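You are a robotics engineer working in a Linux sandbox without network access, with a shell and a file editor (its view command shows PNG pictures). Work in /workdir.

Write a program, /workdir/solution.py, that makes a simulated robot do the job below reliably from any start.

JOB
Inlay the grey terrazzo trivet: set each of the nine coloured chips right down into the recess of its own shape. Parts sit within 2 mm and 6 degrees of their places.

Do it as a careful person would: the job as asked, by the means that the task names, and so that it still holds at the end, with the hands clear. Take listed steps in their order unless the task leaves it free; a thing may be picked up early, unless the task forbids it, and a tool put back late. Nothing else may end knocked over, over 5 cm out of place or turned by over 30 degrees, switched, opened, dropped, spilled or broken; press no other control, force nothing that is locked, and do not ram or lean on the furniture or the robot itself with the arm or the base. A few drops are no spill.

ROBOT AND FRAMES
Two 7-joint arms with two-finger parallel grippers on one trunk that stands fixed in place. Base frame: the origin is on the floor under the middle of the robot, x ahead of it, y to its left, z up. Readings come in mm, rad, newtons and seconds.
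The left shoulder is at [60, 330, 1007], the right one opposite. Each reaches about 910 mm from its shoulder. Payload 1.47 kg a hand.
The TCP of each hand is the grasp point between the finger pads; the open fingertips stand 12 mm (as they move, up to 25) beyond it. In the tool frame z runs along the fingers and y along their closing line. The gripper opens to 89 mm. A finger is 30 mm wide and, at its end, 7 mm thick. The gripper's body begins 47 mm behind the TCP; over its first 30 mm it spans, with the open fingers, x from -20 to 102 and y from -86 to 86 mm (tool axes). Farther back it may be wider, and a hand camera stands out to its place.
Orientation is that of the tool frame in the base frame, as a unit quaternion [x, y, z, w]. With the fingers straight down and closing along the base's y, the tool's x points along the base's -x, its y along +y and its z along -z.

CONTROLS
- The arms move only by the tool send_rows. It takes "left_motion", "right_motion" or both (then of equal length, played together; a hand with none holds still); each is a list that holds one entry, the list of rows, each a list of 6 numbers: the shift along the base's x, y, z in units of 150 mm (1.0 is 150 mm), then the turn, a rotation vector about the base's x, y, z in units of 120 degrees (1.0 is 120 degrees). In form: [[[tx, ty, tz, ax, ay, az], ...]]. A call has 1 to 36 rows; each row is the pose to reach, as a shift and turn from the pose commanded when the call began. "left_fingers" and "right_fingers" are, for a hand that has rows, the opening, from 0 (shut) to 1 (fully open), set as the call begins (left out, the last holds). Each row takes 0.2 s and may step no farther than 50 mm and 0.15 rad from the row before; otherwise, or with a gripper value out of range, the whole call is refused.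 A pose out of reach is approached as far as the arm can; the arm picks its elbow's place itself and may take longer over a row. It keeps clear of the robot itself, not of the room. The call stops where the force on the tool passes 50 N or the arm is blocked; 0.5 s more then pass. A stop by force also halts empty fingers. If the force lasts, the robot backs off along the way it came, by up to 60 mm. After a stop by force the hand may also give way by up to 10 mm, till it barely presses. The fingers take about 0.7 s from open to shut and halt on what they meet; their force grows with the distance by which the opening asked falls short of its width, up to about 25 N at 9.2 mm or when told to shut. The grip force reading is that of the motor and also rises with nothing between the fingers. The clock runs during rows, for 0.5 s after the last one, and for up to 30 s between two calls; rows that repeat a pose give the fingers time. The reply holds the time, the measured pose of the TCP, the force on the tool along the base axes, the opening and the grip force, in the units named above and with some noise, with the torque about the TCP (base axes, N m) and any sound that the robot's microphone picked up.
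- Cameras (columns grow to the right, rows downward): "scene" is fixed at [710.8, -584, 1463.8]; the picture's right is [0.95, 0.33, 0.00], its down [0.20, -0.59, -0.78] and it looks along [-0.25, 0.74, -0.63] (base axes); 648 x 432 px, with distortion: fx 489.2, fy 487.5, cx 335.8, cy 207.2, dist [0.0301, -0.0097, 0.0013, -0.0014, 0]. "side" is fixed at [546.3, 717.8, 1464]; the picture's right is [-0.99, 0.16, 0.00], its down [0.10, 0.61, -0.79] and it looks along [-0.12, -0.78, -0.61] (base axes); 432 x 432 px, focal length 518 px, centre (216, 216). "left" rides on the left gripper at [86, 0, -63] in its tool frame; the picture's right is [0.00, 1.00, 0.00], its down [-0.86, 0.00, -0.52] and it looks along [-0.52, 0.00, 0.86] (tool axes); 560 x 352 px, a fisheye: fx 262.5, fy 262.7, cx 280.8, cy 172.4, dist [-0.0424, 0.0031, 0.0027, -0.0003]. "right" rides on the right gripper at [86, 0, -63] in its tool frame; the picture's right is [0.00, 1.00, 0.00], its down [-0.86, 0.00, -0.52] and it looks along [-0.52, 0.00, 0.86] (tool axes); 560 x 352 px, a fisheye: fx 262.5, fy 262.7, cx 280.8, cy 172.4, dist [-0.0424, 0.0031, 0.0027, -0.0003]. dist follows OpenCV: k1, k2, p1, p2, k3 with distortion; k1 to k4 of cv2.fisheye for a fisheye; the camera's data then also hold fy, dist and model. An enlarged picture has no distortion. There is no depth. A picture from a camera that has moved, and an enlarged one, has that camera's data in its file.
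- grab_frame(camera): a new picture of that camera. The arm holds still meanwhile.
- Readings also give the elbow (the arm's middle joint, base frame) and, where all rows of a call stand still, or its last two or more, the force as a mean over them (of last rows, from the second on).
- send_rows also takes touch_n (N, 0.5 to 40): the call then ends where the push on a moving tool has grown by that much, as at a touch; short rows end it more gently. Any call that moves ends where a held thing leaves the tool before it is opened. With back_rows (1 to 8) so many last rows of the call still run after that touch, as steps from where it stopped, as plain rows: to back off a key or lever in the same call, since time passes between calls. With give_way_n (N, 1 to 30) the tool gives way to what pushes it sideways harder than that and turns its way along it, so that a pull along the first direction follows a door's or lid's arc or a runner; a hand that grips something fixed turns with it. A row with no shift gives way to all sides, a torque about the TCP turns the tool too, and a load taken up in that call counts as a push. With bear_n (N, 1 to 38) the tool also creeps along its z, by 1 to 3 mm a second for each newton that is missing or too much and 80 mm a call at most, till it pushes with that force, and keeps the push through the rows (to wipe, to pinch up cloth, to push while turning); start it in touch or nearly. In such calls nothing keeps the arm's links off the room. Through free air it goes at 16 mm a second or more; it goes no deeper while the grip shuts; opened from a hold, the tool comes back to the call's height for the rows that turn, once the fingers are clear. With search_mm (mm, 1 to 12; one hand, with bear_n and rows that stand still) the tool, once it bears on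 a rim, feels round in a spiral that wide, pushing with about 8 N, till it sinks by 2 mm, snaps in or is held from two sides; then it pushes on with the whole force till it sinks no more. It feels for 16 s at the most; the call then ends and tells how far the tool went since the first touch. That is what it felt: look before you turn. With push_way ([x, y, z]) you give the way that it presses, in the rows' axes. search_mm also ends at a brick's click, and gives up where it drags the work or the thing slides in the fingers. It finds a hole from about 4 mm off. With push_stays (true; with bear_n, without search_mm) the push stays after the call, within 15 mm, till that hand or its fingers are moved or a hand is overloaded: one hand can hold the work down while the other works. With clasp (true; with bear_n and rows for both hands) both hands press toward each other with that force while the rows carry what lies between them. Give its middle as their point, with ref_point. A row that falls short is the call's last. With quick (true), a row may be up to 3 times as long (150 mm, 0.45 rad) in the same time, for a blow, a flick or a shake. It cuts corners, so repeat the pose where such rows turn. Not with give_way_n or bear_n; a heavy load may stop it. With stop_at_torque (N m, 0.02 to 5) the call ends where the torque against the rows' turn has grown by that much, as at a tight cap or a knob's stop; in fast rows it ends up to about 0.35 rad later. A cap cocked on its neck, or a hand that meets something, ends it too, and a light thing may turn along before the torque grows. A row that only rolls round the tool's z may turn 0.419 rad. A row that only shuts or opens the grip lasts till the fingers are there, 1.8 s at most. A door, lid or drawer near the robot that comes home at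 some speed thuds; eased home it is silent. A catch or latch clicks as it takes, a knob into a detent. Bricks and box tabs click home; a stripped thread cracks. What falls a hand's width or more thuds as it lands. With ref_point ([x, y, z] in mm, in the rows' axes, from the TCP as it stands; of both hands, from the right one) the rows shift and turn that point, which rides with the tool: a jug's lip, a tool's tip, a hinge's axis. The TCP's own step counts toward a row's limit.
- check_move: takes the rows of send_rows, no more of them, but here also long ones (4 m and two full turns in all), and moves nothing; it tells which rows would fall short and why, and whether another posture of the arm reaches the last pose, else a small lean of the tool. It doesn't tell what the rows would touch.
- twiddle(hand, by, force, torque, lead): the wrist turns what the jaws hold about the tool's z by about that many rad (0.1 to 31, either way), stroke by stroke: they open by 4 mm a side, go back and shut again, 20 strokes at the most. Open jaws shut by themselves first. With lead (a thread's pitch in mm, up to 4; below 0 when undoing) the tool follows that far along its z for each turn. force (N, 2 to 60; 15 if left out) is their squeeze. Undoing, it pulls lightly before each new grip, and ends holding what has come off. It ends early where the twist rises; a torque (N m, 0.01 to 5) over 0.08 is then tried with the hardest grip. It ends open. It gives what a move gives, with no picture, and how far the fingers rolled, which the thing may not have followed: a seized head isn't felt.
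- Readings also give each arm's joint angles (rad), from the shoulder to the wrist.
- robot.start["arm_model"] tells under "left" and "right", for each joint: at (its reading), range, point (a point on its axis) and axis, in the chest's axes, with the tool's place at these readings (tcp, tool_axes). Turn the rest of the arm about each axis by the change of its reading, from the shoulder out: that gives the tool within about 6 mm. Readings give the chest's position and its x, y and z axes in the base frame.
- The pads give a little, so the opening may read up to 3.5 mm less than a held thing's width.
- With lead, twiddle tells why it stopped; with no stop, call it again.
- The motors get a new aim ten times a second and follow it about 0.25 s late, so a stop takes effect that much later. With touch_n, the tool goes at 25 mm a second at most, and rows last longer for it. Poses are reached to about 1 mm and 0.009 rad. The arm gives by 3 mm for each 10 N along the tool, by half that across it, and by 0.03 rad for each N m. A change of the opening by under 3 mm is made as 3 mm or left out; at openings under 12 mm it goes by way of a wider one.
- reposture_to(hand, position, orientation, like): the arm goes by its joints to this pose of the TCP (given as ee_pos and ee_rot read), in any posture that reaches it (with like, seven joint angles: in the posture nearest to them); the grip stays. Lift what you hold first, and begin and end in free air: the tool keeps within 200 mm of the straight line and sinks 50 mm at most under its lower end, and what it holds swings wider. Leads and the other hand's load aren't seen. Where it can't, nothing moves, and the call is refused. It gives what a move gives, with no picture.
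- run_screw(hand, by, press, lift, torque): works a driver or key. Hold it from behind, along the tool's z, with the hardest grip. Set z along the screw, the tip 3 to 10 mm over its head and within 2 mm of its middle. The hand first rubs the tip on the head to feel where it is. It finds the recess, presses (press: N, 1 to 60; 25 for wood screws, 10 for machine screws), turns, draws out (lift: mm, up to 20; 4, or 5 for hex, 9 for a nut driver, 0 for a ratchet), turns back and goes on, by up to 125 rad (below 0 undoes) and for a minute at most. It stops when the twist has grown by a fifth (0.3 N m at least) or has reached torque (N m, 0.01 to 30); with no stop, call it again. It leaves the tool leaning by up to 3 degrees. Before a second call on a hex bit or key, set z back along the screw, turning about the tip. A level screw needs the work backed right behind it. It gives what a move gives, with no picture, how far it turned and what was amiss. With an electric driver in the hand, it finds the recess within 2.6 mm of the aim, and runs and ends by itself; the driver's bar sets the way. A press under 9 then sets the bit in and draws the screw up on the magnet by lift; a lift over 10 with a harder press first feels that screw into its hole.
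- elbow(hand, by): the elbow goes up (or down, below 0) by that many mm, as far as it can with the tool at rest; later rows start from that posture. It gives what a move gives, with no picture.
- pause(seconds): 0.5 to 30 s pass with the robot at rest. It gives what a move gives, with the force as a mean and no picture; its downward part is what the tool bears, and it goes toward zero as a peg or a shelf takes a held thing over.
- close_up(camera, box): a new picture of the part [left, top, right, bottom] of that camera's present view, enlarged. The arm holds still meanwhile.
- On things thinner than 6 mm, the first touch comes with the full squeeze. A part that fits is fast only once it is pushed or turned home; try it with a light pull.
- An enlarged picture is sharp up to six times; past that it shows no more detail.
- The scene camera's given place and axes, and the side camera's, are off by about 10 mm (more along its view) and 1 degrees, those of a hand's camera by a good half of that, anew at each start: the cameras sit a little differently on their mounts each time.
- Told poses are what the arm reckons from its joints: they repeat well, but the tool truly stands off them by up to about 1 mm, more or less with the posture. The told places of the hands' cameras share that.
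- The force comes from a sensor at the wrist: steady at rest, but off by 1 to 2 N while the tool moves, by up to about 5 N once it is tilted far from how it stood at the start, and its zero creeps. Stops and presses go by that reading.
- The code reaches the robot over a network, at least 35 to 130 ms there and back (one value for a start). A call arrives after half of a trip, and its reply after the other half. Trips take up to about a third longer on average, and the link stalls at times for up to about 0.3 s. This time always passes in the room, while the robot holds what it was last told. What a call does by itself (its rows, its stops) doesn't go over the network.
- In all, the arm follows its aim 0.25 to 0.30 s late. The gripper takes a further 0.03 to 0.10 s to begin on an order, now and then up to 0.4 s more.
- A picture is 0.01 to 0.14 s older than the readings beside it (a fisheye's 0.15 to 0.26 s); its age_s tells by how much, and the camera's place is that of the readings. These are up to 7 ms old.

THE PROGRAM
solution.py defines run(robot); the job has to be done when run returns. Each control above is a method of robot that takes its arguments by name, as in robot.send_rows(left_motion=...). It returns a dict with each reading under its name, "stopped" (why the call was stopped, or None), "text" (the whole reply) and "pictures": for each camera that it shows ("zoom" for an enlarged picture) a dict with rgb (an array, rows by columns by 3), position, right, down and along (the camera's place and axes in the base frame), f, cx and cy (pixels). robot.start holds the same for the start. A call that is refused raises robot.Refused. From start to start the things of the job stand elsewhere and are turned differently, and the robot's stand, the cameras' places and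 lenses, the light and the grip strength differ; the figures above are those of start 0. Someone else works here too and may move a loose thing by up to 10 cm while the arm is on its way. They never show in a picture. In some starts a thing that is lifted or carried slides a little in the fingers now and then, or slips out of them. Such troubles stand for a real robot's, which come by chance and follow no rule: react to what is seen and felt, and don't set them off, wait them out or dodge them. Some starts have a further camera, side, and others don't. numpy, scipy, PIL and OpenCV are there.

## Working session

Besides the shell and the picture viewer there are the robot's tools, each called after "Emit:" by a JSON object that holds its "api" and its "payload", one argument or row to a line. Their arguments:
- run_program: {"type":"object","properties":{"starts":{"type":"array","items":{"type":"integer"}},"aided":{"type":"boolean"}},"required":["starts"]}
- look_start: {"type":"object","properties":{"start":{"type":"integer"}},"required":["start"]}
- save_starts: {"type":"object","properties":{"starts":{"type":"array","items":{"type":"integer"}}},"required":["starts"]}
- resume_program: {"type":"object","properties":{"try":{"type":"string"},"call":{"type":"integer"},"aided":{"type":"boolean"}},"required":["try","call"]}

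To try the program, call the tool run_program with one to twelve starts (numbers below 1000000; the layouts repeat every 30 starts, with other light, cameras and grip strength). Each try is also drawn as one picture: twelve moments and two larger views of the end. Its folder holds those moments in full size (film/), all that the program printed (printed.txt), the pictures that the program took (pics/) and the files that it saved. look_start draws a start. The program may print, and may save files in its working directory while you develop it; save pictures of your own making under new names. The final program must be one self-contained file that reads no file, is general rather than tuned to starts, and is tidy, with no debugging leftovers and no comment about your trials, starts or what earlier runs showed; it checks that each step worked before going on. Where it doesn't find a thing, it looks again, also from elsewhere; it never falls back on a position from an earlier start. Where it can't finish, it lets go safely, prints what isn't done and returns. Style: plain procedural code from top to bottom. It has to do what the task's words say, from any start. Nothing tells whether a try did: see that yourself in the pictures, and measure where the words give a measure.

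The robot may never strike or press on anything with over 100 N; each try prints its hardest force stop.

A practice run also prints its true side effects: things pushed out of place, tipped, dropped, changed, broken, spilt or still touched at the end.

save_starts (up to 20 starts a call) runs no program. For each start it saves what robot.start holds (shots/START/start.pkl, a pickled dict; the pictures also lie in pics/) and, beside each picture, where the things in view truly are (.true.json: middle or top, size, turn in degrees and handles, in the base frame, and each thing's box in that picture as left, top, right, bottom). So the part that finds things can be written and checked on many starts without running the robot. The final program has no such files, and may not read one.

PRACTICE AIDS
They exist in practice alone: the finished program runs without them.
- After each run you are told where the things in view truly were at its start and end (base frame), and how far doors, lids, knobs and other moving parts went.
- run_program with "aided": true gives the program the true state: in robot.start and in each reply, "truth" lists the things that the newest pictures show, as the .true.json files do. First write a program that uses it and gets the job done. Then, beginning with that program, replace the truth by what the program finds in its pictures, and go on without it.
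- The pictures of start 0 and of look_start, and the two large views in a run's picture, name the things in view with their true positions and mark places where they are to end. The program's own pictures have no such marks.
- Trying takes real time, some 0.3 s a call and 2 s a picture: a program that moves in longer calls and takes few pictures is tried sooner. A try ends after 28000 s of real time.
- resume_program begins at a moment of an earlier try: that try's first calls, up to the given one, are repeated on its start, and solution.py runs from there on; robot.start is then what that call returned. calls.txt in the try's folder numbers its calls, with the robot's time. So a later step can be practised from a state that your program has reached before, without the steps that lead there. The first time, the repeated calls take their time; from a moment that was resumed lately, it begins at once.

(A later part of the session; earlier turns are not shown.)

```bash
cd /workdir && ls && wc -l src/*.py && cat build.sh && cat src/a_base.py
```

```text
__pycache__
ba.pkl
ba.py
bacam.pkl
batcp.pkl
build.sh
edit1.py
edit2.py
explore_head.py
lib.py
off.py
pics
plan0.py
recfit.py
runs
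shapes.py
shots
solution.py
src
src_v1
src_v2
start0
t1.py
t10.py
t11.py
t2.py
t3.py
t4.py
t5.py
t6.py
t7.py
t8.py
t9.py
v
  434 src/a_base.py
  551 src/b_vision.py
  269 src/c_plan.py
  280 src/d_work.py
   59 src/dev.py
   26 src/t_survey.py
 1619 total
#!/bin/bash
cd /workdir; cat src/[a-e]_*.py src/dev.py > solution.py; python3 -m py_compile solution.py
"""Inlay the terrazzo trivet: set each of the nine chips down into its own recess.

The hand cameras are calibrated on the trivet.  Chips and recesses are measured by fitting
their outlines to enlarged pictures.  Each chip is gripped, measured again in the fingers,
lowered into its recess by feel, and checked.  A chip that no single grip can bring to its
recess is first set down on a free spot of the table; one that has tumbled is righted there.
After any mishap, and at the end, the trivet and all chips are looked at anew.
Lengths are in mm, angles in rad, and a pose is a 4 x 4 matrix.
"""
from contextlib import suppress
from functools import cache
from itertools import product
from math import atan2, cos, hypot, sin
from types import SimpleNamespace

import cv2
import numpy as np
from scipy.optimize import least_squares
from scipy.spatial.transform import Rotation

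# ---------------------------------------------------------------- the parts

# A chip's frame lies in the middle of its top face; its outline runs anticlockwise.
OUTLINE = {
    "red": [(-23, -14), (23, -14), (9, 14), (-13, 14)],
    "yellow": [(20.5, 2), (4.5, 17), (-20.5, 17), (-15.5, -17), (14.5, -17)],
    "teal": [(-12, 11), (-24, -11), (12, -11), (24, 11)],
    "purple": [(20, -4), (12, 19), (-14, 19), (-20, 0), (-8, -19), (9, -19)],
    "orange": [(-20, -16), (20, -16), (20, 2), (-2, 16), (-20, 16)],
    "green": [(20, -12), (25, 0), (12, 12), (-21, 12), (-25, 3), (-16, -12)],
    "blue": [(-21, -15), (9, -15), (21, 15), (-21, 15)],
    "pink": [(22, 8), (17, 18), (-22, 18), (-5, -18), (5, -18)],
    "black": [(23, -1), (20, 13), (-15, 13), (-23, -13), (3, -13)],
}
OUTLINE = {name: np.array(corners, float) for name, corners in OUTLINE.items()}
HALF_TURN_FITS = ("teal",)

# The trivet's pattern: x, y and degrees of each recess, from the middle of its top face.
PATTERN = {
    "red": (63.2, 66.1, -70), "yellow": (63.7, 2.6, 25), "teal": (61.0, -60.7, 50),
    "purple": (-0.5, 60.3, -25), "orange": (-0.1, -1.6, -105), "green": (0.3, -61.0, -40),
    "blue": (-59.2, 61.3, 70), "pink": (-59.0, 4.6, 110), "black": (-62.4, -60.5, 10),
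}

# Colours against neutral grey, as log(red / green) and log(blue / green).
TINT = {
    "red": (1.0, 0.0), "yellow": (0.22, -1.1), "teal": (-0.85, -0.07), "purple": (0.38, 0.7),
    "orange": (0.5, -0.4), "green": (-0.5, -0.7), "blue": (-0.42, 0.6), "pink": (0.5, 0.17),
    "black": (0.0, 0.0), "cork": (0.28, -0.48),
}

CHIP_HEIGHT, BEVEL = 16.0, 0.4
CENTRE = np.array([0, 0, -CHIP_HEIGHT / 2])
UPRIGHT, UPSIDE_DOWN, FIRST_SIDE = range(3)   # the face that a chip lies on
TRIVET_HALF, TRIVET_HEIGHT = 96.0, 14.0
RECESS_DEPTH, CORK_DEPTH, CHAMFER, PLAY = 6.0, 5.0, 1.1, 0.4

# ---------------------------------------------------------------- the robot

SIDE = {"left": 1, "right": -1}
SHOULDER = {hand: np.array([60.0, 330.0 * side, 1007.0]) for hand, side in SIDE.items()}
WRIST_BACK, WRIST_ASIDE = 246.8, 76.0   # the wrist's middle, seen from the TCP
STRETCH = 636.0                         # farthest that the wrist is taken from the shoulder
TURN_MARGIN = np.radians(30)            # kept from the ends of the last joint
FAR_LEAN = 0.7                          # beyond this lean, a turn of the tool may flip the wrist
FINGER_HALF, FINGER_THICK, FULL_OPENING = 15.0, 7.0, 88.8
MOUNT = np.array([[0, -0.8558, -0.5173, 86], [1, 0, 0, 0],
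                  [0, -0.5173, 0.8558, -63], [0, 0, 0, 1.0]])   # a hand camera, as drawn


class Trouble(Exception):
    """A step did not work."""


class Slip(Trouble):
    """A chip has left the fingers."""


# ---------------------------------------------------------------- geometry

def pose_of(position, rotation):
    pose = np.eye(4)
    pose[:3, :3], pose[:3, 3] = rotation.as_matrix(), position
    return pose


def flat_pose(x, y, z, yaw=0.0):
    return pose_of([x, y, z], Rotation.from_euler("z", yaw))


def small_pose(change):
    return pose_of(change[:3], Rotation.from_rotvec(change[3:6]))


def change_of(pose):
    return np.r_[pose[:3, 3], Rotation.from_matrix(pose[:3, :3]).as_rotvec()]


def yaw_of(pose):
    return np.arctan2(pose[1, 0], pose[0, 0])


def wrap(angle):
    return (angle + np.pi) % (2 * np.pi) - np.pi


def place(pose, points):
    """Points of a thing's own frame in the outer frame; flat points count as at height 0."""
    points = np.asarray(points, float)
    return points @ pose[:3, :points.shape[-1]].T + pose[:3, 3]


def at_height(outline, z):
    return np.c_[outline, np.full(len(outline), z)]


def rectangle(x0, x1, y0, y1):
    return np.array([(x0, y0), (x1, y0), (x1, y1), (x0, y1)], float)


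def sides_of(outline):
    """Outward normals of an anticlockwise outline's sides, and their distances from 0."""
    along = np.roll(outline, -1, 0) - outline
    normals = np.c_[along[:, 1], -along[:, 0]] / np.linalg.norm(along, axis=1)[:, None]
    return normals, (normals * outline).sum(1)


def grown(outline, by):
    normals, _ = sides_of(outline)
    before = np.roll(normals, 1, 0)
    return outline + by * (normals + before) / (1 + (normals * before).sum(1))[:, None]


def apart(one, other):
    """The level distance between two points."""
    return hypot(one[0] - other[0], one[1] - other[1])


def recess_pose(name, z=0.0):
    x, y, degrees = PATTERN[name]
    return flat_pose(x, y, z, np.radians(degrees))


def seat_pose(job, name):
    """The pose of a chip that lies right down in its recess."""
    return job.trivet @ recess_pose(name, CHIP_HEIGHT - RECESS_DEPTH)


def chip_corners(name, height=CHIP_HEIGHT):
    full, inner = OUTLINE[name], grown(OUTLINE[name], -BEVEL)
    return np.vstack([at_height(inner, 0), at_height(full, -BEVEL),
                      at_height(full, BEVEL - height), at_height(inner, -height)])


@cache
def skin_of(name):
    """Points all over a chip's surface."""
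    outline = OUTLINE[name]
    rim = np.vstack(np.linspace(outline, np.roll(outline, -1, 0), 24, endpoint=False))
    walls = [at_height(rim, z) for z in np.linspace(-CHIP_HEIGHT, 0, 9)]
    faces = [at_height(share * rim, z) for share in (0.2, 0.4, 0.6, 0.8) for z in (-CHIP_HEIGHT, 0)]
    return np.vstack(walls + faces)


def lowest(name, pose):
    return place(pose, chip_corners(name))[:, 2].min()


def resting(name, pose, point):
    """The chip's pose, shifted so that it rests with its centre over the point."""
    centre = place(pose, CENTRE)
    return flat_pose(*(np.asarray(point) - [*centre[:2], lowest(name, pose)])) @ pose


def rolled(name, side, angle):
    """A chip upside down with that side toward +x, then rolled over that side by the angle."""
    x, y = sides_of(OUTLINE[name])[0][side]
    pose = pose_of([0, 0, 0], Rotation.from_euler("YXZ", [angle, np.pi, -atan2(y, x)]))
    return resting(name, pose, [0, 0, 0])


def tipping(name, pose, angle):
    """The motion that tips a chip which stands on a side over its edge, toward its underside."""
    edge = np.r_[place(pose, 2 * CENTRE)[:2], lowest(name, pose)]
    axis = np.cross(pose[:3, 2], [0, 0, 1])
    return pose_of(edge, Rotation.from_rotvec(angle * axis)) @ flat_pose(*-edge)


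def lie_of(name, pose):
    """The face that a chip most nearly lies on, its tilt, and its pose without that tilt."""
    normals = np.vstack([[0, 0, -1], [0, 0, 1], at_height(sides_of(OUTLINE[name])[0], 0)])
    normals = normals @ pose[:3, :3].T
    face = int(normals[:, 2].argmin())
    tilt = np.arccos(min(-normals[face, 2], 1.0))
    axis = np.cross(normals[face], [0, 0, -1]) / np.sinc(tilt / np.pi)
    centre = place(pose, CENTRE)
    return face, tilt, pose_of(centre, Rotation.from_rotvec(axis)) @ flat_pose(*-centre) @ pose


def table_height(job):
    return job.trivet[2, 3] - TRIVET_HEIGHT


def lies_ready(job, name, pose):
    """Tells whether a chip lies upright and flat on the table."""
    return pose[2, 2] > 0.9999 and abs(lowest(name, pose) - table_height(job)) < 1


def set_top(job, height):
    """Each arm reckons heights a little differently; carry all parts to this one's level."""
    shift = height - job.trivet[2, 3]
    for pose in (job.trivet, *job.chips.values()):
        pose[2, 3] += shift


# ---------------------------------------------------------------- moving an arm

def tool_rotation(yaw, lean):
    """Fingers down, then leant about the closing line toward the camera's side, and turned."""
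    return Rotation.from_euler("ZY", [yaw, lean + np.pi])


def tool_angles(matrix):
    """The yaw and lean that come nearest to a tool's orientation."""
    return atan2(-matrix[0, 1], matrix[1, 1]), atan2(matrix[2, 0], -matrix[2, 2])


def fingertip_length(opening):
    """How far the fingertips stand beyond the TCP; they swing on 55 mm links."""
    return np.sqrt(55.0 ** 2 - (opening / 2 - 8.9) ** 2) - 30.0


def stretch(hand, position, yaw, lean):
    """The distance of the wrist from the shoulder."""
    dx, dy, dz = SHOULDER[hand] - position
    ahead, aside = dx * cos(yaw) + dy * sin(yaw), dy * cos(yaw) - dx * sin(yaw)
    x, z = dz * sin(lean) - ahead * cos(lean), -ahead * sin(lean) - dz * cos(lean)
    return hypot(hypot(x, aside) - WRIST_ASIDE, z + WRIST_BACK)


def within_reach(hand, position, yaw, lean):
    """The position, drawn level toward the shoulder as far as needed."""
    position = np.array(position, float)
    for _ in range(200):
        if stretch(hand, position, yaw, lean) <= STRETCH + 4:
            break
        position[:2] += 0.004 * (SHOULDER[hand] - position)[:2]
    return position


def bearing(hand, position):
    return atan2(position[1] - SHOULDER[hand][1], position[0] - SHOULDER[hand][0])


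def wrist_turn(hand, position, yaw):
    """How far the last joint stands from the end of its one turn, for a tool at this yaw."""
    return SIDE[hand] * (yaw - bearing(hand, position)) % (2 * np.pi)


def yaw_at_turn(hand, position, turn):
    return bearing(hand, position) + SIDE[hand] * turn


def can_reach(hand, position, yaw, lean):
    """A hand that leans far must also point away from its shoulder."""
    leeway = np.pi - TURN_MARGIN if -0.25 < lean < FAR_LEAN else 0.6
    return (abs(wrist_turn(hand, position, yaw) - np.pi) < leeway
            and stretch(hand, position, yaw, lean) < STRETCH)


def read_arm(arm, reply):
    arm.position = np.array(reply[arm.hand + "_ee_pos"], float)
    arm.rotation = Rotation.from_quat(reply[arm.hand + "_ee_rot"])
    arm.opening = reply[arm.hand + "_grip_width"]
    arm.push = reply[arm.hand + "_force"][2]
    arm.joints = reply[arm.hand + "_joint angles"]


def aim_at_readings(arm):
    """Take the measured pose for the commanded one, as the robot does after a stop."""
    arm.aim, arm.aim_rotation = arm.position.copy(), arm.rotation
    yaw, arm.lean = tool_angles(arm.rotation.as_matrix())
    about = yaw_at_turn(arm.hand, arm.position, arm.joints[6] + np.pi)
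    arm.yaw = about + wrap(yaw - about)


def new_arm(start, hand):
    arm = SimpleNamespace(hand=hand, lens=start["pictures"][hand], mount=MOUNT.copy(),
                          grey=np.zeros(2), top=None, parked=False, load=None)
    read_arm(arm, start)
    aim_at_readings(arm)
    return arm


def tool_pose(arm):
    return pose_of(arm.position, arm.rotation)


def send(job, arm, poses, opening=None, **options):
    """Play (position, rotation) pairs as one call; tells whether it reached the last."""
    rows = [np.r_[(position - arm.aim) / 150,
                  (rotation * arm.aim_rotation.inv()).as_rotvec() / np.radians(120)].tolist()
            for position, rotation in poses]
    options[arm.hand + "_motion"] = [rows]
    if opening is not None:
        options[arm.hand + "_fingers"] = float(np.clip(opening / FULL_OPENING, 0, 1))
    try:
        reply = job.robot.send_rows(**options)
    except job.robot.Refused:
        aim_at_readings(arm)
        return False
    read_arm(arm, reply)
    position, rotation = poses[-1]
    miss = (arm.rotation * rotation.inv()).as_rotvec()
    short = "out of reach" in reply["text"] and (
        np.linalg.norm(arm.position - position) > 4 or np.linalg.norm(miss) > 0.04)
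    reached = not reply["stopped"] and not short
    if reached:
        # The readings scatter about the commanded pose, so they correct it only by a share.
        arm.aim = position + 0.2 * (arm.position - position)
        arm.aim_rotation = Rotation.from_rotvec(0.2 * miss) * rotation
    else:
        aim_at_readings(arm)
    if arm.load and arm.opening < arm.load.width - 4:
        name, arm.load = arm.load.name, None
        job.last_seen[name] = arm.position
        raise Slip(f"the {name} chip slipped out of the fingers")
    return reached


def move(job, arm, position, yaw=None, lean=None, step=40.0, opening=None, **options):
    """Go in a line, within reach and the way round that the wrist allows."""
    yaw = arm.yaw if yaw is None else yaw_at_turn(
        arm.hand, position, wrist_turn(arm.hand, position, yaw))
    lean = arm.lean if lean is None else lean
    begin, end = np.r_[arm.aim, arm.yaw, arm.lean], np.r_[position, yaw, lean]
    askew = (arm.aim_rotation * tool_rotation(arm.yaw, arm.lean).inv()).as_rotvec()
    count = 1 + int(max(np.linalg.norm((end - begin)[:3]) / step,
                        (np.linalg.norm((end - begin)[3:]) + np.linalg.norm(askew)) / 0.12))
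    shares = np.arange(1, count + 1) / count
    per_call = 18 if abs(yaw - arm.yaw) > 2.4 else 33
    arm.parked = False
    for first in range(0, count, per_call):
        poses = []
        for share in shares[first:first + per_call]:
            way = begin + share * (end - begin)
            rotation = Rotation.from_rotvec((1 - share) * askew) * tool_rotation(*way[3:])
            poses.append((within_reach(arm.hand, way[:3], *way[3:]), rotation))
        if share == 1:
            poses += [poses[-1]] * 2
        arm.yaw, arm.lean = way[3:]
        if not send(job, arm, poses, opening if first == 0 else None, **options):
            return False
    return True


def set_fingers(job, arm, opening):
    send(job, arm, [(arm.aim, arm.aim_rotation)] * 5, opening)


def travel_height(job, arm, lean):
    """TCP height at which the fingertips and a held chip pass over the parts."""
    hang = 25 * cos(lean) + FINGER_HALF * abs(sin(lean))
    if arm.load:
        held = pose_of([0, 0, 0], tool_rotation(0, lean)) @ arm.load.pose
        hang = max(hang, -lowest(arm.load.name, held))
    tops = [place(pose, chip_corners(name))[:, 2].max() for name, pose in job.chips.items()]
    seated_top = job.trivet[2, 3] + CHIP_HEIGHT - RECESS_DEPTH
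    return max([seated_top, *tops]) + (9 if arm.load else 20) + hang


def rise(job, arm):
    clear = travel_height(job, arm, arm.lean)
    if arm.aim[2] < clear - 2:
        move(job, arm, [*arm.aim[:2], clear], step=15)


def travel(job, arm, position, yaw, lean, opening=None):
    """Rise clear of the parts, then go to a pose above them."""
    if job.trivet is not None:
        rise(job, arm)
        position = [*position[:2], max(position[2], travel_height(job, arm, lean))]
    if arm.lean > FAR_LEAN >= lean:
        move(job, arm, arm.aim, lean=FAR_LEAN / 2)
    elif lean > FAR_LEAN >= arm.lean:
        move(job, arm, [*position[:2], max(position[2], arm.aim[2])], yaw, step=30)
    if move(job, arm, position, yaw, lean, step=30, opening=opening):
        return
    if arm.load is None:
        park(job, arm)
        if move(job, arm, position, yaw, lean, step=30, opening=opening):
            return
    raise Trouble(f"the {arm.hand} hand was stopped on its way")


def twist_of(arm):
    """How far the upper arm or the forearm is rolled out of its upright posture."""
    return max(abs(arm.joints[2]), abs(arm.joints[4]) / 3)


def park(job, arm):
    """Take a hand up and back, out of the other's way, and set its elbow upright again."""
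    if arm.parked:
        return
    home, turn = SHOULDER[arm.hand] + [340, 130 * SIDE[arm.hand], 90], np.radians(150)
    if arm.aim[2] < home[2] - 60:
        move(job, arm, [*arm.aim[:2], home[2] - 60], step=25)
    yaw = yaw_at_turn(arm.hand, home, turn)
    move(job, arm, home, yaw, 0.0)
    if twist_of(arm) > 0.25:
        upright = [-SIDE[arm.hand] * bearing(arm.hand, home), -0.4, 0, 2.0, 0, 1.5, turn - np.pi]
        with suppress(job.robot.Refused):
            read_arm(arm, job.robot.reposture_to(
                hand=arm.hand, position=home.tolist(), like=[float(angle) for angle in upright],
                orientation=tool_rotation(yaw, 0).as_quat().tolist()))
            aim_at_readings(arm)
    arm.parked = True


def take_arm(job, hand):
    """Make room for this hand, and return it."""
    for arm in job.arms.values():
        if arm.hand != hand or twist_of(arm) > 0.7:
            park(job, arm)
    job.hand, arm = hand, job.arms[hand]
    if arm.top is not None:
        set_top(job, arm.top)
    return arm


def nearer_arm(job, point):
    """The arm in use, unless the point lies well on the other one's side."""
    other = "right" if job.hand == "left" else "left"
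    return take_arm(job, other if point[1] * SIDE[other] > 90 else job.hand)
```

```bash
cd /workdir && cat src/b_vision.py
```

```text
# ---------------------------------------------------------------- pictures

def look(job, arm, points):
    """An enlarged picture of the hand camera that shows these points."""
    lens = arm.lens
    camera = pose_of(arm.position, arm.rotation) @ arm.mount
    rays = place(np.linalg.inv(camera), points)
    aside = np.linalg.norm(rays[:, :2], axis=1) + 1e-9
    angle = np.minimum(np.arctan2(aside, rays[:, 2]), 0.72)
    radius = angle * np.polyval([*lens["dist"][3::-1], 1], angle ** 2)
    pixels = lens["f"] * rays[:, :2] * (radius / aside)[:, None] + [lens["cx"], lens["cy"]]
    size = np.array(lens["rgb"].shape[1::-1])
    middle = (pixels.min(0) + pixels.max(0)) / 2
    half = np.maximum(np.ptp(pixels, axis=0) / 2, 45)
    box = np.r_[np.maximum(middle - half, 0), np.minimum(middle + half, size)]
    picture = job.robot.close_up(camera=arm.hand, box=[int(v) for v in box])["pictures"]["zoom"]
    # The picture's axes give the tool's orientation more finely than the readings do.
    axes = np.array([picture["right"], picture["down"], picture["along"]]).T
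    tool = pose_of(arm.position, Rotation.from_matrix(axes @ MOUNT[:3, :3].T))
    logs = np.log(cv2.GaussianBlur(picture["rgb"].astype(np.float32), (0, 0), 0.8) + 6)
    view = SimpleNamespace(
        tool=tool, camera=tool @ arm.mount, f=picture["f"],
        centre=np.array([picture["cx"], picture["cy"]]), light=logs.mean(2),
        tint=(logs[..., ::2] - logs[..., 1:2] - arm.grey).astype(np.float32),
        hidden=np.zeros(logs.shape[:2], np.uint8))
    hide_fingers(view, arm.opening)
    return view


def project(view, points, camera=None):
    rays = place(np.linalg.inv(view.camera if camera is None else camera), points)
    return view.f * rays[..., :2] / np.maximum(rays[..., 2:], 1.0) + view.centre


def sample(image, pixels, outside=0):
    pixels = np.asarray(pixels, np.float32)
    grid = pixels.reshape(len(pixels), -1, 2)
    values = cv2.remap(image, grid[..., 0], grid[..., 1], cv2.INTER_LINEAR,
                       borderValue=(outside,) * 4)
    return values.reshape(pixels.shape[:-1] + image.shape[2:])


def cover(image, pixels, value=1):
    hull = cv2.convexHull(np.round(16 * np.clip(pixels, -2e4, 2e4)).astype(np.int32))
    return cv2.fillConvexPoly(image, hull, value, shift=4)


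def hide_fingers(view, opening):
    tip, inner = fingertip_length(opening), opening / 2 - 1.5
    for side in (1, -1):
        for outer, end in ((inner + FINGER_THICK + 3, tip + 1.5), (inner + 18, tip - 16),
                           (inner + 50, tip - 32)):
            base = rectangle(-FINGER_HALF - 2, FINGER_HALF + 2, side * inner, side * outer)
            block = np.vstack([at_height(base, end), at_height(base, -40)])
            cover(view.hidden, project(view, place(view.tool, block)))


def masked(view, hidden):
    return SimpleNamespace(**{**vars(view), "hidden": hidden})


def chip_pixels(view, name, pose, margin=0.0):
    outline = grown(OUTLINE[name], margin)
    block = np.vstack([at_height(outline, margin), at_height(outline, -CHIP_HEIGHT)])
    return project(view, place(pose, block))


def square_about(point, half):
    return place(flat_pose(*point), rectangle(-half, half, -half, half))


def from_above(view, image, pose, half, pitch, outside=0):
    """The picture laid flat on a pose's plane: columns along its x, rows along its y."""
    ticks = np.arange(-round(half / pitch), round(half / pitch) + 1) * pitch
    return sample(image, project(view, place(pose, np.dstack(np.meshgrid(ticks, ticks)))), outside)


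def unlikeness(view, name):
    """A picture that is near 0 in this chip's colour and near 1 on neutral things."""
    if name == "black":
        strength = np.linalg.norm(view.tint, axis=2)
        return view.light + 1.5 * np.clip(strength - 0.25, 0, 0.5)
    tint = np.array(TINT[name], np.float32)
    along = view.tint @ tint / (tint @ tint)
    across = view.tint @ (tint[::-1] * np.float32([1, -1])) / (tint @ tint)
    off_hue = np.maximum(abs(across) / np.maximum(along, 0.7) - 0.12, 0)
    return np.minimum(np.hypot(np.maximum(1 - along / 0.75, 0), 3 * off_hue), 1.3)


# ---------------------------------------------------------------- fitting outlines

def find_edges(view, image, pose, loops, reach):
    """Points along the loops, each with the steepest outward rise of the picture near it.

    If the picture has a second layer, a step either way in that one counts a little too.
    """
    points, normals = [], []
    for loop in loops:
        corners = project(view, place(pose, loop))
        for i in range(len(loop)):
            length = np.linalg.norm(loop[i] - loop[i - 1])
            way = corners[i] - corners[i - 1]
            if length < 3.5 or np.linalg.norm(way) < 6:
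                continue
            normal = np.array([way[1], -way[0]]) / np.linalg.norm(way)
            normal *= np.sign(normal @ (corners[i] - corners.mean(0)))
            for share in np.linspace(1.5 / length, 1 - 1.5 / length, int(length / 2) + 1):
                points.append(loop[i - 1] + share * (loop[i] - loop[i - 1]))
                normals.append(normal)
    points, normals = np.array(points).reshape(-1, 3), np.array(normals).reshape(-1, 2)
    pixels = project(view, place(pose, points))
    scale = view.f / np.maximum(place(np.linalg.inv(view.camera) @ pose, points)[:, 2], 1.0)
    edges = SimpleNamespace(points=points, normals=normals, scale=scale, pixels=pixels,
                            rise=np.zeros(len(points)), seen=np.zeros(len(points), bool))
    if len(points) == 0:
        return edges
    pitch = max(0.5 / np.median(scale), reach / 24)
    span = max(3, round(0.25 / pitch))
    ticks = np.arange(-round(reach / pitch) - span, round(reach / pitch) + span + 1) * pitch
    across = (normals * scale[:, None])[:, None, None]
    grid = (pixels[:, None, None] + ticks[:, None, None] * across
            + np.linspace(-1, 1, 7)[:, None] * across[..., ::-1] * [1, -1])
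    profile = sample(image, grid).mean(2)
    kernel = np.sign(np.arange(-span, span + 1, dtype=np.float32))[None] / span
    rise = cv2.filter2D(profile, -1, kernel)[:, span:-span]
    if rise.ndim == 3:
        rise = np.maximum(rise[..., 0], 0) + 0.4 * np.tanh(abs(rise[..., 1]) * 1.5)
    blind = (sample(view.hidden, grid, 1).max(2) > 0).astype(np.uint8)
    blind = cv2.dilate(blind, np.ones((1, 2 * span + 1), np.uint8))[:, span:-span] > 0
    ticks = ticks[span:-span]
    rise[blind] = 0
    best = (rise * np.exp(-0.5 * (ticks / reach) ** 2)).argmax(1)
    edges.rise = rise[np.arange(len(points)), best]
    near = abs(np.arange(len(ticks)) - best[:, None]) <= span
    weights = np.maximum(rise - 0.6 * edges.rise[:, None], 0) * near + 1e-9
    edges.pixels = pixels + normals * (scale * (weights @ ticks) / weights.sum(1))[:, None]
    edges.seen = ~blind[:, len(ticks) // 2]
    return edges


def edge_misses(view, edges, pose, camera=None):
    """How far the edges found lie outside those of the thing at this pose."""
    pixels = project(view, place(pose, edges.points), camera)
    return ((edges.pixels - pixels) * edges.normals).sum(1) / edges.scale


def fit_outline(sights, loops_from, expected, spread, reaches, begin=None):
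    """Fit a thing's pose to (view, picture) pairs; spread says how far it may be from expected.

    loops_from(eye) gives its outlines as seen from that point of its own frame.  A seventh
    unknown takes up the swell that blur gives to all edges alike.  The result holds the pose,
    the share and the length of the outline in view that agrees with it, and the edges found.
    """
    change = np.zeros(7)
    if begin is not None:
        change[:6] = change_of(np.linalg.inv(expected) @ begin)
    stiffness = np.diag(1 / np.square([*spread, 0.3]))
    for reach in reaches:
        pose = expected @ small_pose(change)
        found = [find_edges(view, image, pose,
                            loops_from(place(np.linalg.inv(pose), view.camera[:3, 3])), reach)
                 for view, image in sights]
        seen = np.concatenate([edges.seen for edges in found])
        if seen.sum() < 12:
            return SimpleNamespace(pose=pose, agreement=0.0, length=0.0, edges=found, swell=0.0)

        def misses_at(trial):
            return np.concatenate([edge_misses(view, edges, expected @ small_pose(trial))
                                   for (view, _), edges in zip(sights, found)]) - trial[6]

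        misses = misses_at(change)
        slopes = np.array([misses_at(change + 1e-4 * unit) - misses for unit in np.eye(7)]).T / 1e-4
        rise = np.concatenate([edges.rise for edges in found])
        trust = seen * np.clip(rise / 0.2, 0, 1) * 1000 / seen.sum()
        step = np.zeros(7)
        for width in np.geomspace(reach, reach / 5, 6):
            weights = trust / (1 + ((misses + slopes @ step) / width) ** 2) ** 2
            step = np.linalg.solve(slopes.T * weights @ slopes + stiffness,
                                   -slopes.T * weights @ misses - stiffness @ change)
        change += step
        change[6] = np.clip(change[6], -0.5, 0.5)
    tolerance = np.concatenate([np.maximum(0.3, 0.8 / edges.scale) for edges in found])
    agrees = seen & (rise > 0.08) & (abs(misses_at(change)) < tolerance)
    for edges, part in zip(found, np.split(agrees, np.cumsum([len(e.seen) for e in found])[:-1])):
        edges.agrees = part
    return SimpleNamespace(pose=expected @ small_pose(change), agreement=agrees.sum() / seen.sum(),
                           length=2.0 * agrees.sum(), edges=found, swell=change[6])


# ---------------------------------------------------------------- the trivet

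def floor_loops(names, eye):
    """The part of each recess's cork floor that is seen from the eye, drawn on the top face."""
    loops = []
    for name in names:
        outline, floor = place(recess_pose(name), OUTLINE[name])[:, :2], None
        for wider, depth in ((PLAY + CHAMFER, 0), (PLAY, CHAMFER), (PLAY, CORK_DEPTH)):
            rim = grown(outline, wider)
            rim = np.float32(rim + (eye[:2] - rim) * depth / (eye[2] + depth))
            floor = rim if floor is None else cv2.intersectConvexConvex(floor, rim)[1]
            if floor is None:
                break
        else:
            loops.append(at_height(floor.reshape(-1, 2), 0))
    return loops


def fit_trivet(job, view, expected, spread, reaches, name=None):
    """Fit the trivet's pose to the cork floors of its empty recesses, hinged on the named one."""
    frame = recess_pose(name) if name else np.eye(4)
    back = np.linalg.inv(frame)
    empty = [name for name in PATTERN if name not in job.seated]

    def loops_from(eye):
        return [place(back, loop) for loop in floor_loops(empty, place(frame, eye))]

    shown = masked(view, view.hidden.copy())
    for other, pose in job.chips.items():
        if other in job.seated:
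            pose = expected @ recess_pose(other, CHIP_HEIGHT - RECESS_DEPTH)
        cover(shown.hidden, chip_pixels(view, other, pose, 1.0))
    image = view.tint[..., 1] - view.tint[..., 0]
    fit = fit_outline([(shown, image)], loops_from, expected @ frame, spread, reaches)
    fit.pose = fit.pose @ back
    return fit


def match_trivet(job, view, middle, half, heights, yaws):
    """The pose within half of the middle at which the pattern matches the picture best."""
    pitch, size = 2.0, 45
    pattern = np.zeros((2 * size + 1, 2 * size + 1, 2), np.float32)
    for name in PATTERN:
        cover(pattern, place(recess_pose(name), OUTLINE[name])[:, :2] / pitch + size,
              TINT[name if name in job.seated else "cork"])
    tint = cv2.GaussianBlur(view.tint, (0, 0), 1.5) * (view.hidden == 0)[..., None]
    best = (-1.0, None)
    for z in heights:
        for yaw in yaws:
            plane = flat_pose(middle[0], middle[1], z, yaw)
            flat = from_above(view, tint, plane, half + size * pitch, pitch)
            flat += np.random.default_rng(0).normal(0, 0.03, flat.shape).astype(np.float32)
            scores = cv2.matchTemplate(flat, pattern, cv2.TM_CCOEFF_NORMED)
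            _, score, _, spot = cv2.minMaxLoc(scores)
            if score > best[0]:
                best = (score, plane @ flat_pose(*(np.array(spot) - len(scores) // 2) * pitch, 0))
    return best


def look_from(job, arm, point, distance, half, turn=180, lean=31):
    """A picture of a square about the point; the default angles, in degrees, look straight down."""
    yaw, lean = yaw_at_turn(arm.hand, point, np.radians(turn)), np.radians(lean)
    ahead = tool_rotation(yaw, lean).apply(place(MOUNT, [0, 0, distance]))
    travel(job, arm, np.asarray(point) - ahead, yaw, lean, FULL_OPENING)
    return look(job, arm, square_about(point, half))


def trivet_in(job, view, middle, heights):
    """The trivet's pose in a wide picture, or None."""
    rise = 0.1 if len(heights) == 1 else 20
    _, pose = match_trivet(job, view, middle, 170, heights, np.radians(np.arange(0, 360, 6)))
    score, pose = match_trivet(job, view, pose[:3, 3], 30, pose[2, 3] + np.linspace(-rise, rise, 7),
                               yaw_of(pose) + np.radians(np.arange(-4, 5)))
    fit = fit_trivet(job, view, pose, [20, 20, rise, 0.02, 0.02, 0.2], (5, 3, 2, 2))
    note('trivet', score, show(pose), fit.agreement, fit.length, show(fit.pose))
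    if fit.agreement > 0.6 and fit.length > 200:
        pose = flat_pose(*fit.pose[:3, 3], yaw_of(fit.pose))
    return pose if score > 0.5 else None


def find_trivet(job):
    """Search the bench in front of the robot for the trivet, at any turn."""
    level = SHOULDER["left"][2] - 150
    heights = level + np.arange(-100, 101, 25)
    places = [(620, y) for y in (0, 150, -200, 350, -400)]
    if job.trivet is not None:
        level = job.trivet[2, 3]
        heights, places = [level], [job.trivet[:2, 3], *places]
    for middle in places:
        view = look_from(job, nearer_arm(job, middle), [*middle, level], 380, 240)
        pose = trivet_in(job, view, middle, heights)
        if pose is None:
            continue
        # A pose known from close by is the better one, unless the trivet has been moved.
        corners = rectangle(-65, 65, -65, 65)
        if job.trivet is None or abs(place(pose, corners) - place(job.trivet, corners)).max() > 3.5:
            job.trivet = pose
        return
    raise Trouble("the trivet was not found")


def calibrate(job, arm):
    """Find how the camera truly sits on the hand, from views of the trivet all round."""
    sights = []
    for turn, lean in ((45, -10), (110, 10), (180, 31), (180, 0), (250, 10), (315, -10)):
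        middle = job.trivet[:3, 3]
        view = look_from(job, arm, middle, 200, 85, turn, lean)
        _, pose = match_trivet(job, view, middle, 35, middle[2] + np.array([-10, 0, 10]),
                               yaw_of(job.trivet) + np.radians([-3, 0, 3]))
        fit = fit_trivet(job, view, pose, [20, 20, 20, 0.05, 0.05, 0.2], (6, 4, 2, 1.2, 1.2))
        if fit.agreement > 0.7 and fit.length > 250:
            sights.append((view, fit.edges[0]))
    if len(sights) < 5:
        return False

    def misses(changes):
        trivet, mount = job.trivet @ small_pose(changes[6:]), MOUNT @ small_pose(changes[:6])
        return [edge_misses(view, edges, trivet, view.tool @ mount)[edges.agrees]
                / np.sqrt(edges.agrees.sum()) for view, edges in sights]

    def residuals(changes):
        return np.concatenate([*misses(changes), changes[9:11] * 50])

    changes = least_squares(residuals, np.zeros(12), x_scale="jac").x
    if max(np.linalg.norm(part) for part in misses(changes)) > 0.9:
        return False
    trivet = job.trivet @ small_pose(changes[6:])
    set_top(job, trivet[2, 3])
    job.trivet = flat_pose(*trivet[:3, 3], yaw_of(trivet))
    arm.mount, arm.top = MOUNT @ small_pose(changes[:6]), trivet[2, 3]
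    greys = []
    for view, _ in sights:
        view.camera = view.tool @ arm.mount
        tint = from_above(view, view.tint, job.trivet, 88, 2.0)
        greys.append(tint[from_above(view, view.hidden, job.trivet, 88, 2.0, 1) == 0])
    greys = np.vstack(greys)
    warmth = greys[:, 0] - greys[:, 1]
    arm.grey = arm.grey + np.median(greys[warmth < np.percentile(warmth, 65)], axis=0)
    return True


# ---------------------------------------------------------------- the chips

LYING = [10, 10, 0.1, 0.002, 0.002, 0.3]   # how freely a chip is fitted whose height is known
FREE = [10, 10, 10, 0.4, 0.4, 0.4]
SEATED_HEIGHT = 11.3                       # as much of a seated chip as shows over the chamfer
STRIP = (-135, 230)                        # the bench before and behind the trivet's middle


def silhouette(corners, eye):
    rays = corners - eye
    along = -eye / np.linalg.norm(eye)
    flat = rays @ np.linalg.svd(along[None])[2][1:].T / (rays @ along)[:, None]
    return corners[cv2.convexHull(np.float32(1000 * flat), returnPoints=False).ravel()]


def fit_chip(views, name, expected, spread, reaches=(4, 2, 1.2, 1.2), frame=None,
             height=CHIP_HEIGHT, glare=True):
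    """Fit a chip's pose; the spread counts in the given frame, or else along the base's axes.

    Where glare may wash the colour out, steps in brightness count as its edges too.
    """
    frame = flat_pose(*place(expected, CENTRE)) if frame is None else frame
    inner = np.linalg.inv(frame) @ expected
    corners = place(inner, chip_corners(name, height))
    sights = []
    for view in views:
        image = unlikeness(view, name)
        if glare:
            image = np.dstack([image - 0.85 * view.light * (name == "black"), view.light])
        sights.append((view, image))
    fit = fit_outline(sights, lambda eye: [silhouette(corners, eye)], frame, spread, reaches)
    fit.pose = fit.pose @ inner
    return fit


def likely_spots(view, name, middle, half):
    """The few points about the middle, with scores, where a patch of this chip's colour lies."""
    pitch = 2.0
    flat = from_above(view, unlikeness(view, name), flat_pose(*middle), half, pitch)
    shown = np.float32(from_above(view, view.hidden, flat_pose(*middle), half, pitch, 1) == 0)
    ys, xs = np.mgrid[-20:21, -20:21] * pitch
    radius, eighth = np.hypot(xs, ys), np.floor(np.arctan2(ys, xs) * 4 / np.pi) % 8
    means, shares = [], []
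    for part in [radius < 11] + [(abs(radius - 33) < 4) & (eighth == i) for i in range(8)]:
        kernel = np.float32(part) / part.sum()
        shares.append(cv2.filter2D(shown, -1, kernel))
        means.append(cv2.filter2D(flat * shown, -1, kernel) / np.maximum(shares[-1], 1e-3))
    around = np.array(shares[1:])
    contrast = (np.clip(means[1:] - means[0], -0.6, 0.6) * around).sum(0)
    contrast *= (shares[0] > 0.7) / np.maximum(around.sum(0), 6)
    contrast += 0.05 * (np.mean(means[1:], axis=0) - means[0]) * (contrast > 0.2)
    spots = []
    for _ in range(4):
        _, score, _, spot = cv2.minMaxLoc(contrast)
        if score < 0.25:
            break
        spots.append((score, middle + np.r_[(np.array(spot) - len(flat) // 2) * pitch, 0]))
        cv2.circle(contrast, spot, 14, 0, -1)
    return spots


def likely_poses(view, name, point, stances, count):
    """The poses near the point at which the chip, in these stances, fills its outline best."""
    pitch, size = 1.0, 42
    image = unlikeness(view, name)
    image = np.where(view.hidden > 0, np.float32(image.max()), cv2.GaussianBlur(image, (0, 0), 1.5))
    flat = from_above(view, image, flat_pose(*point), size + 14, pitch, float(image.max()))
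    eye, peaks = view.camera[:3, 3] - point, []
    for stance in stances:
        trials = []
        for yaw in np.radians(np.arange(0, 360, 6)):
            pose = flat_pose(0, 0, -CHIP_HEIGHT, yaw) @ stance
            corners = place(pose, chip_corners(name))
            shadow = (corners + (eye - corners) * corners[:, 2:] / (corners[:, 2:] - eye[2]))[:, :2]
            inside = cover(np.zeros((2 * size + 1,) * 2, np.float32), shadow / pitch + size)
            ring = cv2.dilate(inside, np.ones((3, 3)), iterations=4) - inside
            rim = inside - cv2.erode(inside, np.ones((3, 3)), iterations=4)
            kernel = ring / ring.sum() - 0.7 * rim / rim.sum() - 0.3 * inside / inside.sum()
            scores = cv2.matchTemplate(flat, kernel, cv2.TM_CCORR)
            _, score, _, spot = cv2.minMaxLoc(scores)
            shift = np.r_[(np.array(spot) - len(scores) // 2) * pitch, 0]
            trials.append((score, flat_pose(*(point + shift)) @ pose))
        peaks += [trial for i, trial in enumerate(trials)
                  if trial[0] >= max(trials[i - 1][0], trials[(i + 1) % len(trials)][0])]
    return [pose for _, pose in sorted(peaks, key=lambda peak: -peak[0])[:count]]


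def best_of(fits):
    return max(fits, key=lambda fit: fit.agreement * (fit.length > 60))


def match_upright(view, name, point):
    """The best fit of an upright chip whose top lies near the point."""
    poses = likely_poses(view, name, point, [rolled(name, 0, np.pi)], 4)
    return best_of(fit_chip([view], name, pose, LYING, (3, 2, 1.2, 1.2), glare=False)
                   for pose in poses)


def match_anyhow(views, name, point):
    """The best fit of a chip in any stance and at any height; the first view is from above."""
    stances = [rolled(name, 0, 0), rolled(name, 0, np.pi)]
    stances += [rolled(name, side, angle) for side in range(len(OUTLINE[name]))
                for angle in np.radians([45, 90, 135])]
    ray = views[0].camera[:3, 3] - point
    return best_of(fit_chip(views, name, flat_pose(*(ray * lift / ray[2])) @ pose, FREE,
                            (5, 3.5, 2.5, 1.8, 1.2, 1.2), glare=False)
                   for pose in likely_poses(views[0], name, point, stances, 14)
                   for lift in (0, 8, 16, 24))


def is_near(name, pose, seat, shift, turn):
    """Tells whether a chip lies about at its seat, seen from above."""
    offset = np.linalg.inv(seat) @ pose
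    twists = [offset] + [offset @ flat_pose(0, 0, 0, np.pi)] * (name in HALF_TURN_FITS)
    return (hypot(*offset[:2, 3]) < shift and offset[2, 3] < RECESS_DEPTH + 3
            and min(np.linalg.norm(change_of(twist)[3:]) for twist in twists) < turn)


def looks_seated(view, name, seat):
    fit = fit_chip([view], name, seat, LYING, height=SEATED_HEIGHT)
    note(' seated', name, show(np.linalg.inv(seat) @ fit.pose), fit.agreement, fit.length)
    return fit.agreement > 0.55 and is_near(name, fit.pose, seat, 2.0, 0.06)


def looks_empty(job, view, name):
    """Tells whether a recess shows its cork floor."""
    floor = skin_of(name) * [0.6, 0.6, 0]
    pixels = project(view, place(job.trivet @ recess_pose(name, -CORK_DEPTH), floor))
    note(' cork', name, (sample(unlikeness(view, "cork"), pixels, 1) < 0.4).mean())
    return (sample(unlikeness(view, "cork"), pixels, 1) < 0.4).mean() > 0.45


def mark_seated(job, name):
    job.chips[name] = seat_pose(job, name)
    job.seated.add(name)


def forget(job, name):
    job.last_seen[name] = place(job.chips.pop(name), CENTRE)
    job.seated.discard(name)


def study(job, name, point):
    """Measure a chip near the point from three sides, however it lies; tells if it is there."""
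    arm = nearer_arm(job, point)
    point = np.r_[point[:2], table_height(job) + CHIP_HEIGHT]
    before, above, after = [look_from(job, arm, point + [0, 0, 5], 200, 55, turn, lean)
                            for turn, lean in ((100, -8), (180, 31), (260, -8))]
    views = [above, before, after]
    fit, seat = match_anyhow(views, name, point), seat_pose(job, name)
    _, tilt, level = lie_of(name, fit.pose)
    # Only the trivet has steps low enough to hold a chip at a slight tilt.
    pose = level if tilt < np.radians(10 if beside_trivet(job, point) else 4) else fit.pose
    note('STUDY', name, point, show(fit.pose), lie_of(name, fit.pose)[0], np.degrees(tilt), lowest(name, pose) - table_height(job), fit.agreement, fit.length)
    if fit.agreement < 0.55 or lowest(name, pose) < table_height(job) - 4:
        # A chip that is sunk in its recess shows too little of its outline.
        if (apart(point, seat[:2, 3]) > 25 or looks_empty(job, above, name)
                or not any(looks_seated(view, name, seat) for view in views)):
            return False
        pose = seat
    for support in (table_height(job), job.trivet[2, 3]):
        if -4 < lowest(name, pose) - support < 2.5 and pose is level:
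            pose = resting(name, pose, [*place(pose, CENTRE)[:2], support])
    job.chips[name] = pose
    return True


def is_taken(job, point):
    return any(apart(place(pose, CENTRE), point) < 15 for pose in job.chips.values())


def beside_trivet(job, point, margin=15):
    return abs(place(np.linalg.inv(job.trivet), point)[:2]).max() > TRIVET_HALF + margin


def survey(job, middle, distance, half):
    """Look down for the missing chips; take those that plainly lie ready, return other leads."""
    arm = nearer_arm(job, middle)
    middle = np.r_[middle[:2], table_height(job) + CHIP_HEIGHT]
    view = look_from(job, arm, middle, distance, half)
    leads = [(score, name, spot) for name in OUTLINE if name not in job.chips
             for score, spot in likely_spots(view, name, middle, half + 20)
             if STRIP[0] < spot[0] - job.trivet[0, 3] < STRIP[1]]
    finds = [(match_upright(view, name, spot), name) for _, name, spot in leads
             if name not in job.doubted and beside_trivet(job, spot)]
    for fit, name in sorted(finds, key=lambda find: -find[0].agreement):
        point = fit.pose[:3, 3]
        if name in job.chips or is_taken(job, point) or fit.agreement < 0.6 or fit.length < 60:
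            continue
        if fit.agreement < 0.9:
            fit = match_upright(look(job, arm, square_about(point, 45)), name, point)
        note('search', name, show(fit.pose), fit.agreement)
        if fit.agreement > 0.75:
            job.chips[name] = lie_of(name, fit.pose)[2]
    return leads


def follow_leads(job, name, leads):
    """Study the likeliest places of a missing chip, till it is found."""
    last, tried = job.last_seen.get(name), []
    leads = [(score, spot) for score, of, spot in leads if of == name]
    if last is not None:
        leads = [(score - apart(spot, last) / 500, spot) for score, spot in leads] + [(0.2, last)]
    for _, spot in sorted(leads, key=lambda lead: 0.2 * is_taken(job, lead[1]) - lead[0]):
        if len(tried) < 4 and all(apart(spot, other) > 15 for other in tried):
            tried.append(spot)
            if study(job, name, spot):
                return


def find_chips(job):
    """Find all chips whose place is not known: first near the trivet, then farther out."""
    for aside, distance, half in ((215, 330, 150), (330, 380, 220)):
        leads = []
        for side in (SIDE[job.hand], 0, -SIDE[job.hand]):
            if len(job.chips) < len(OUTLINE):
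                leads += survey(job, job.trivet[:3, 3] + [20, side * aside, 0], distance, half)
        for name in OUTLINE:
            if name not in job.chips:
                follow_leads(job, name, leads)
```

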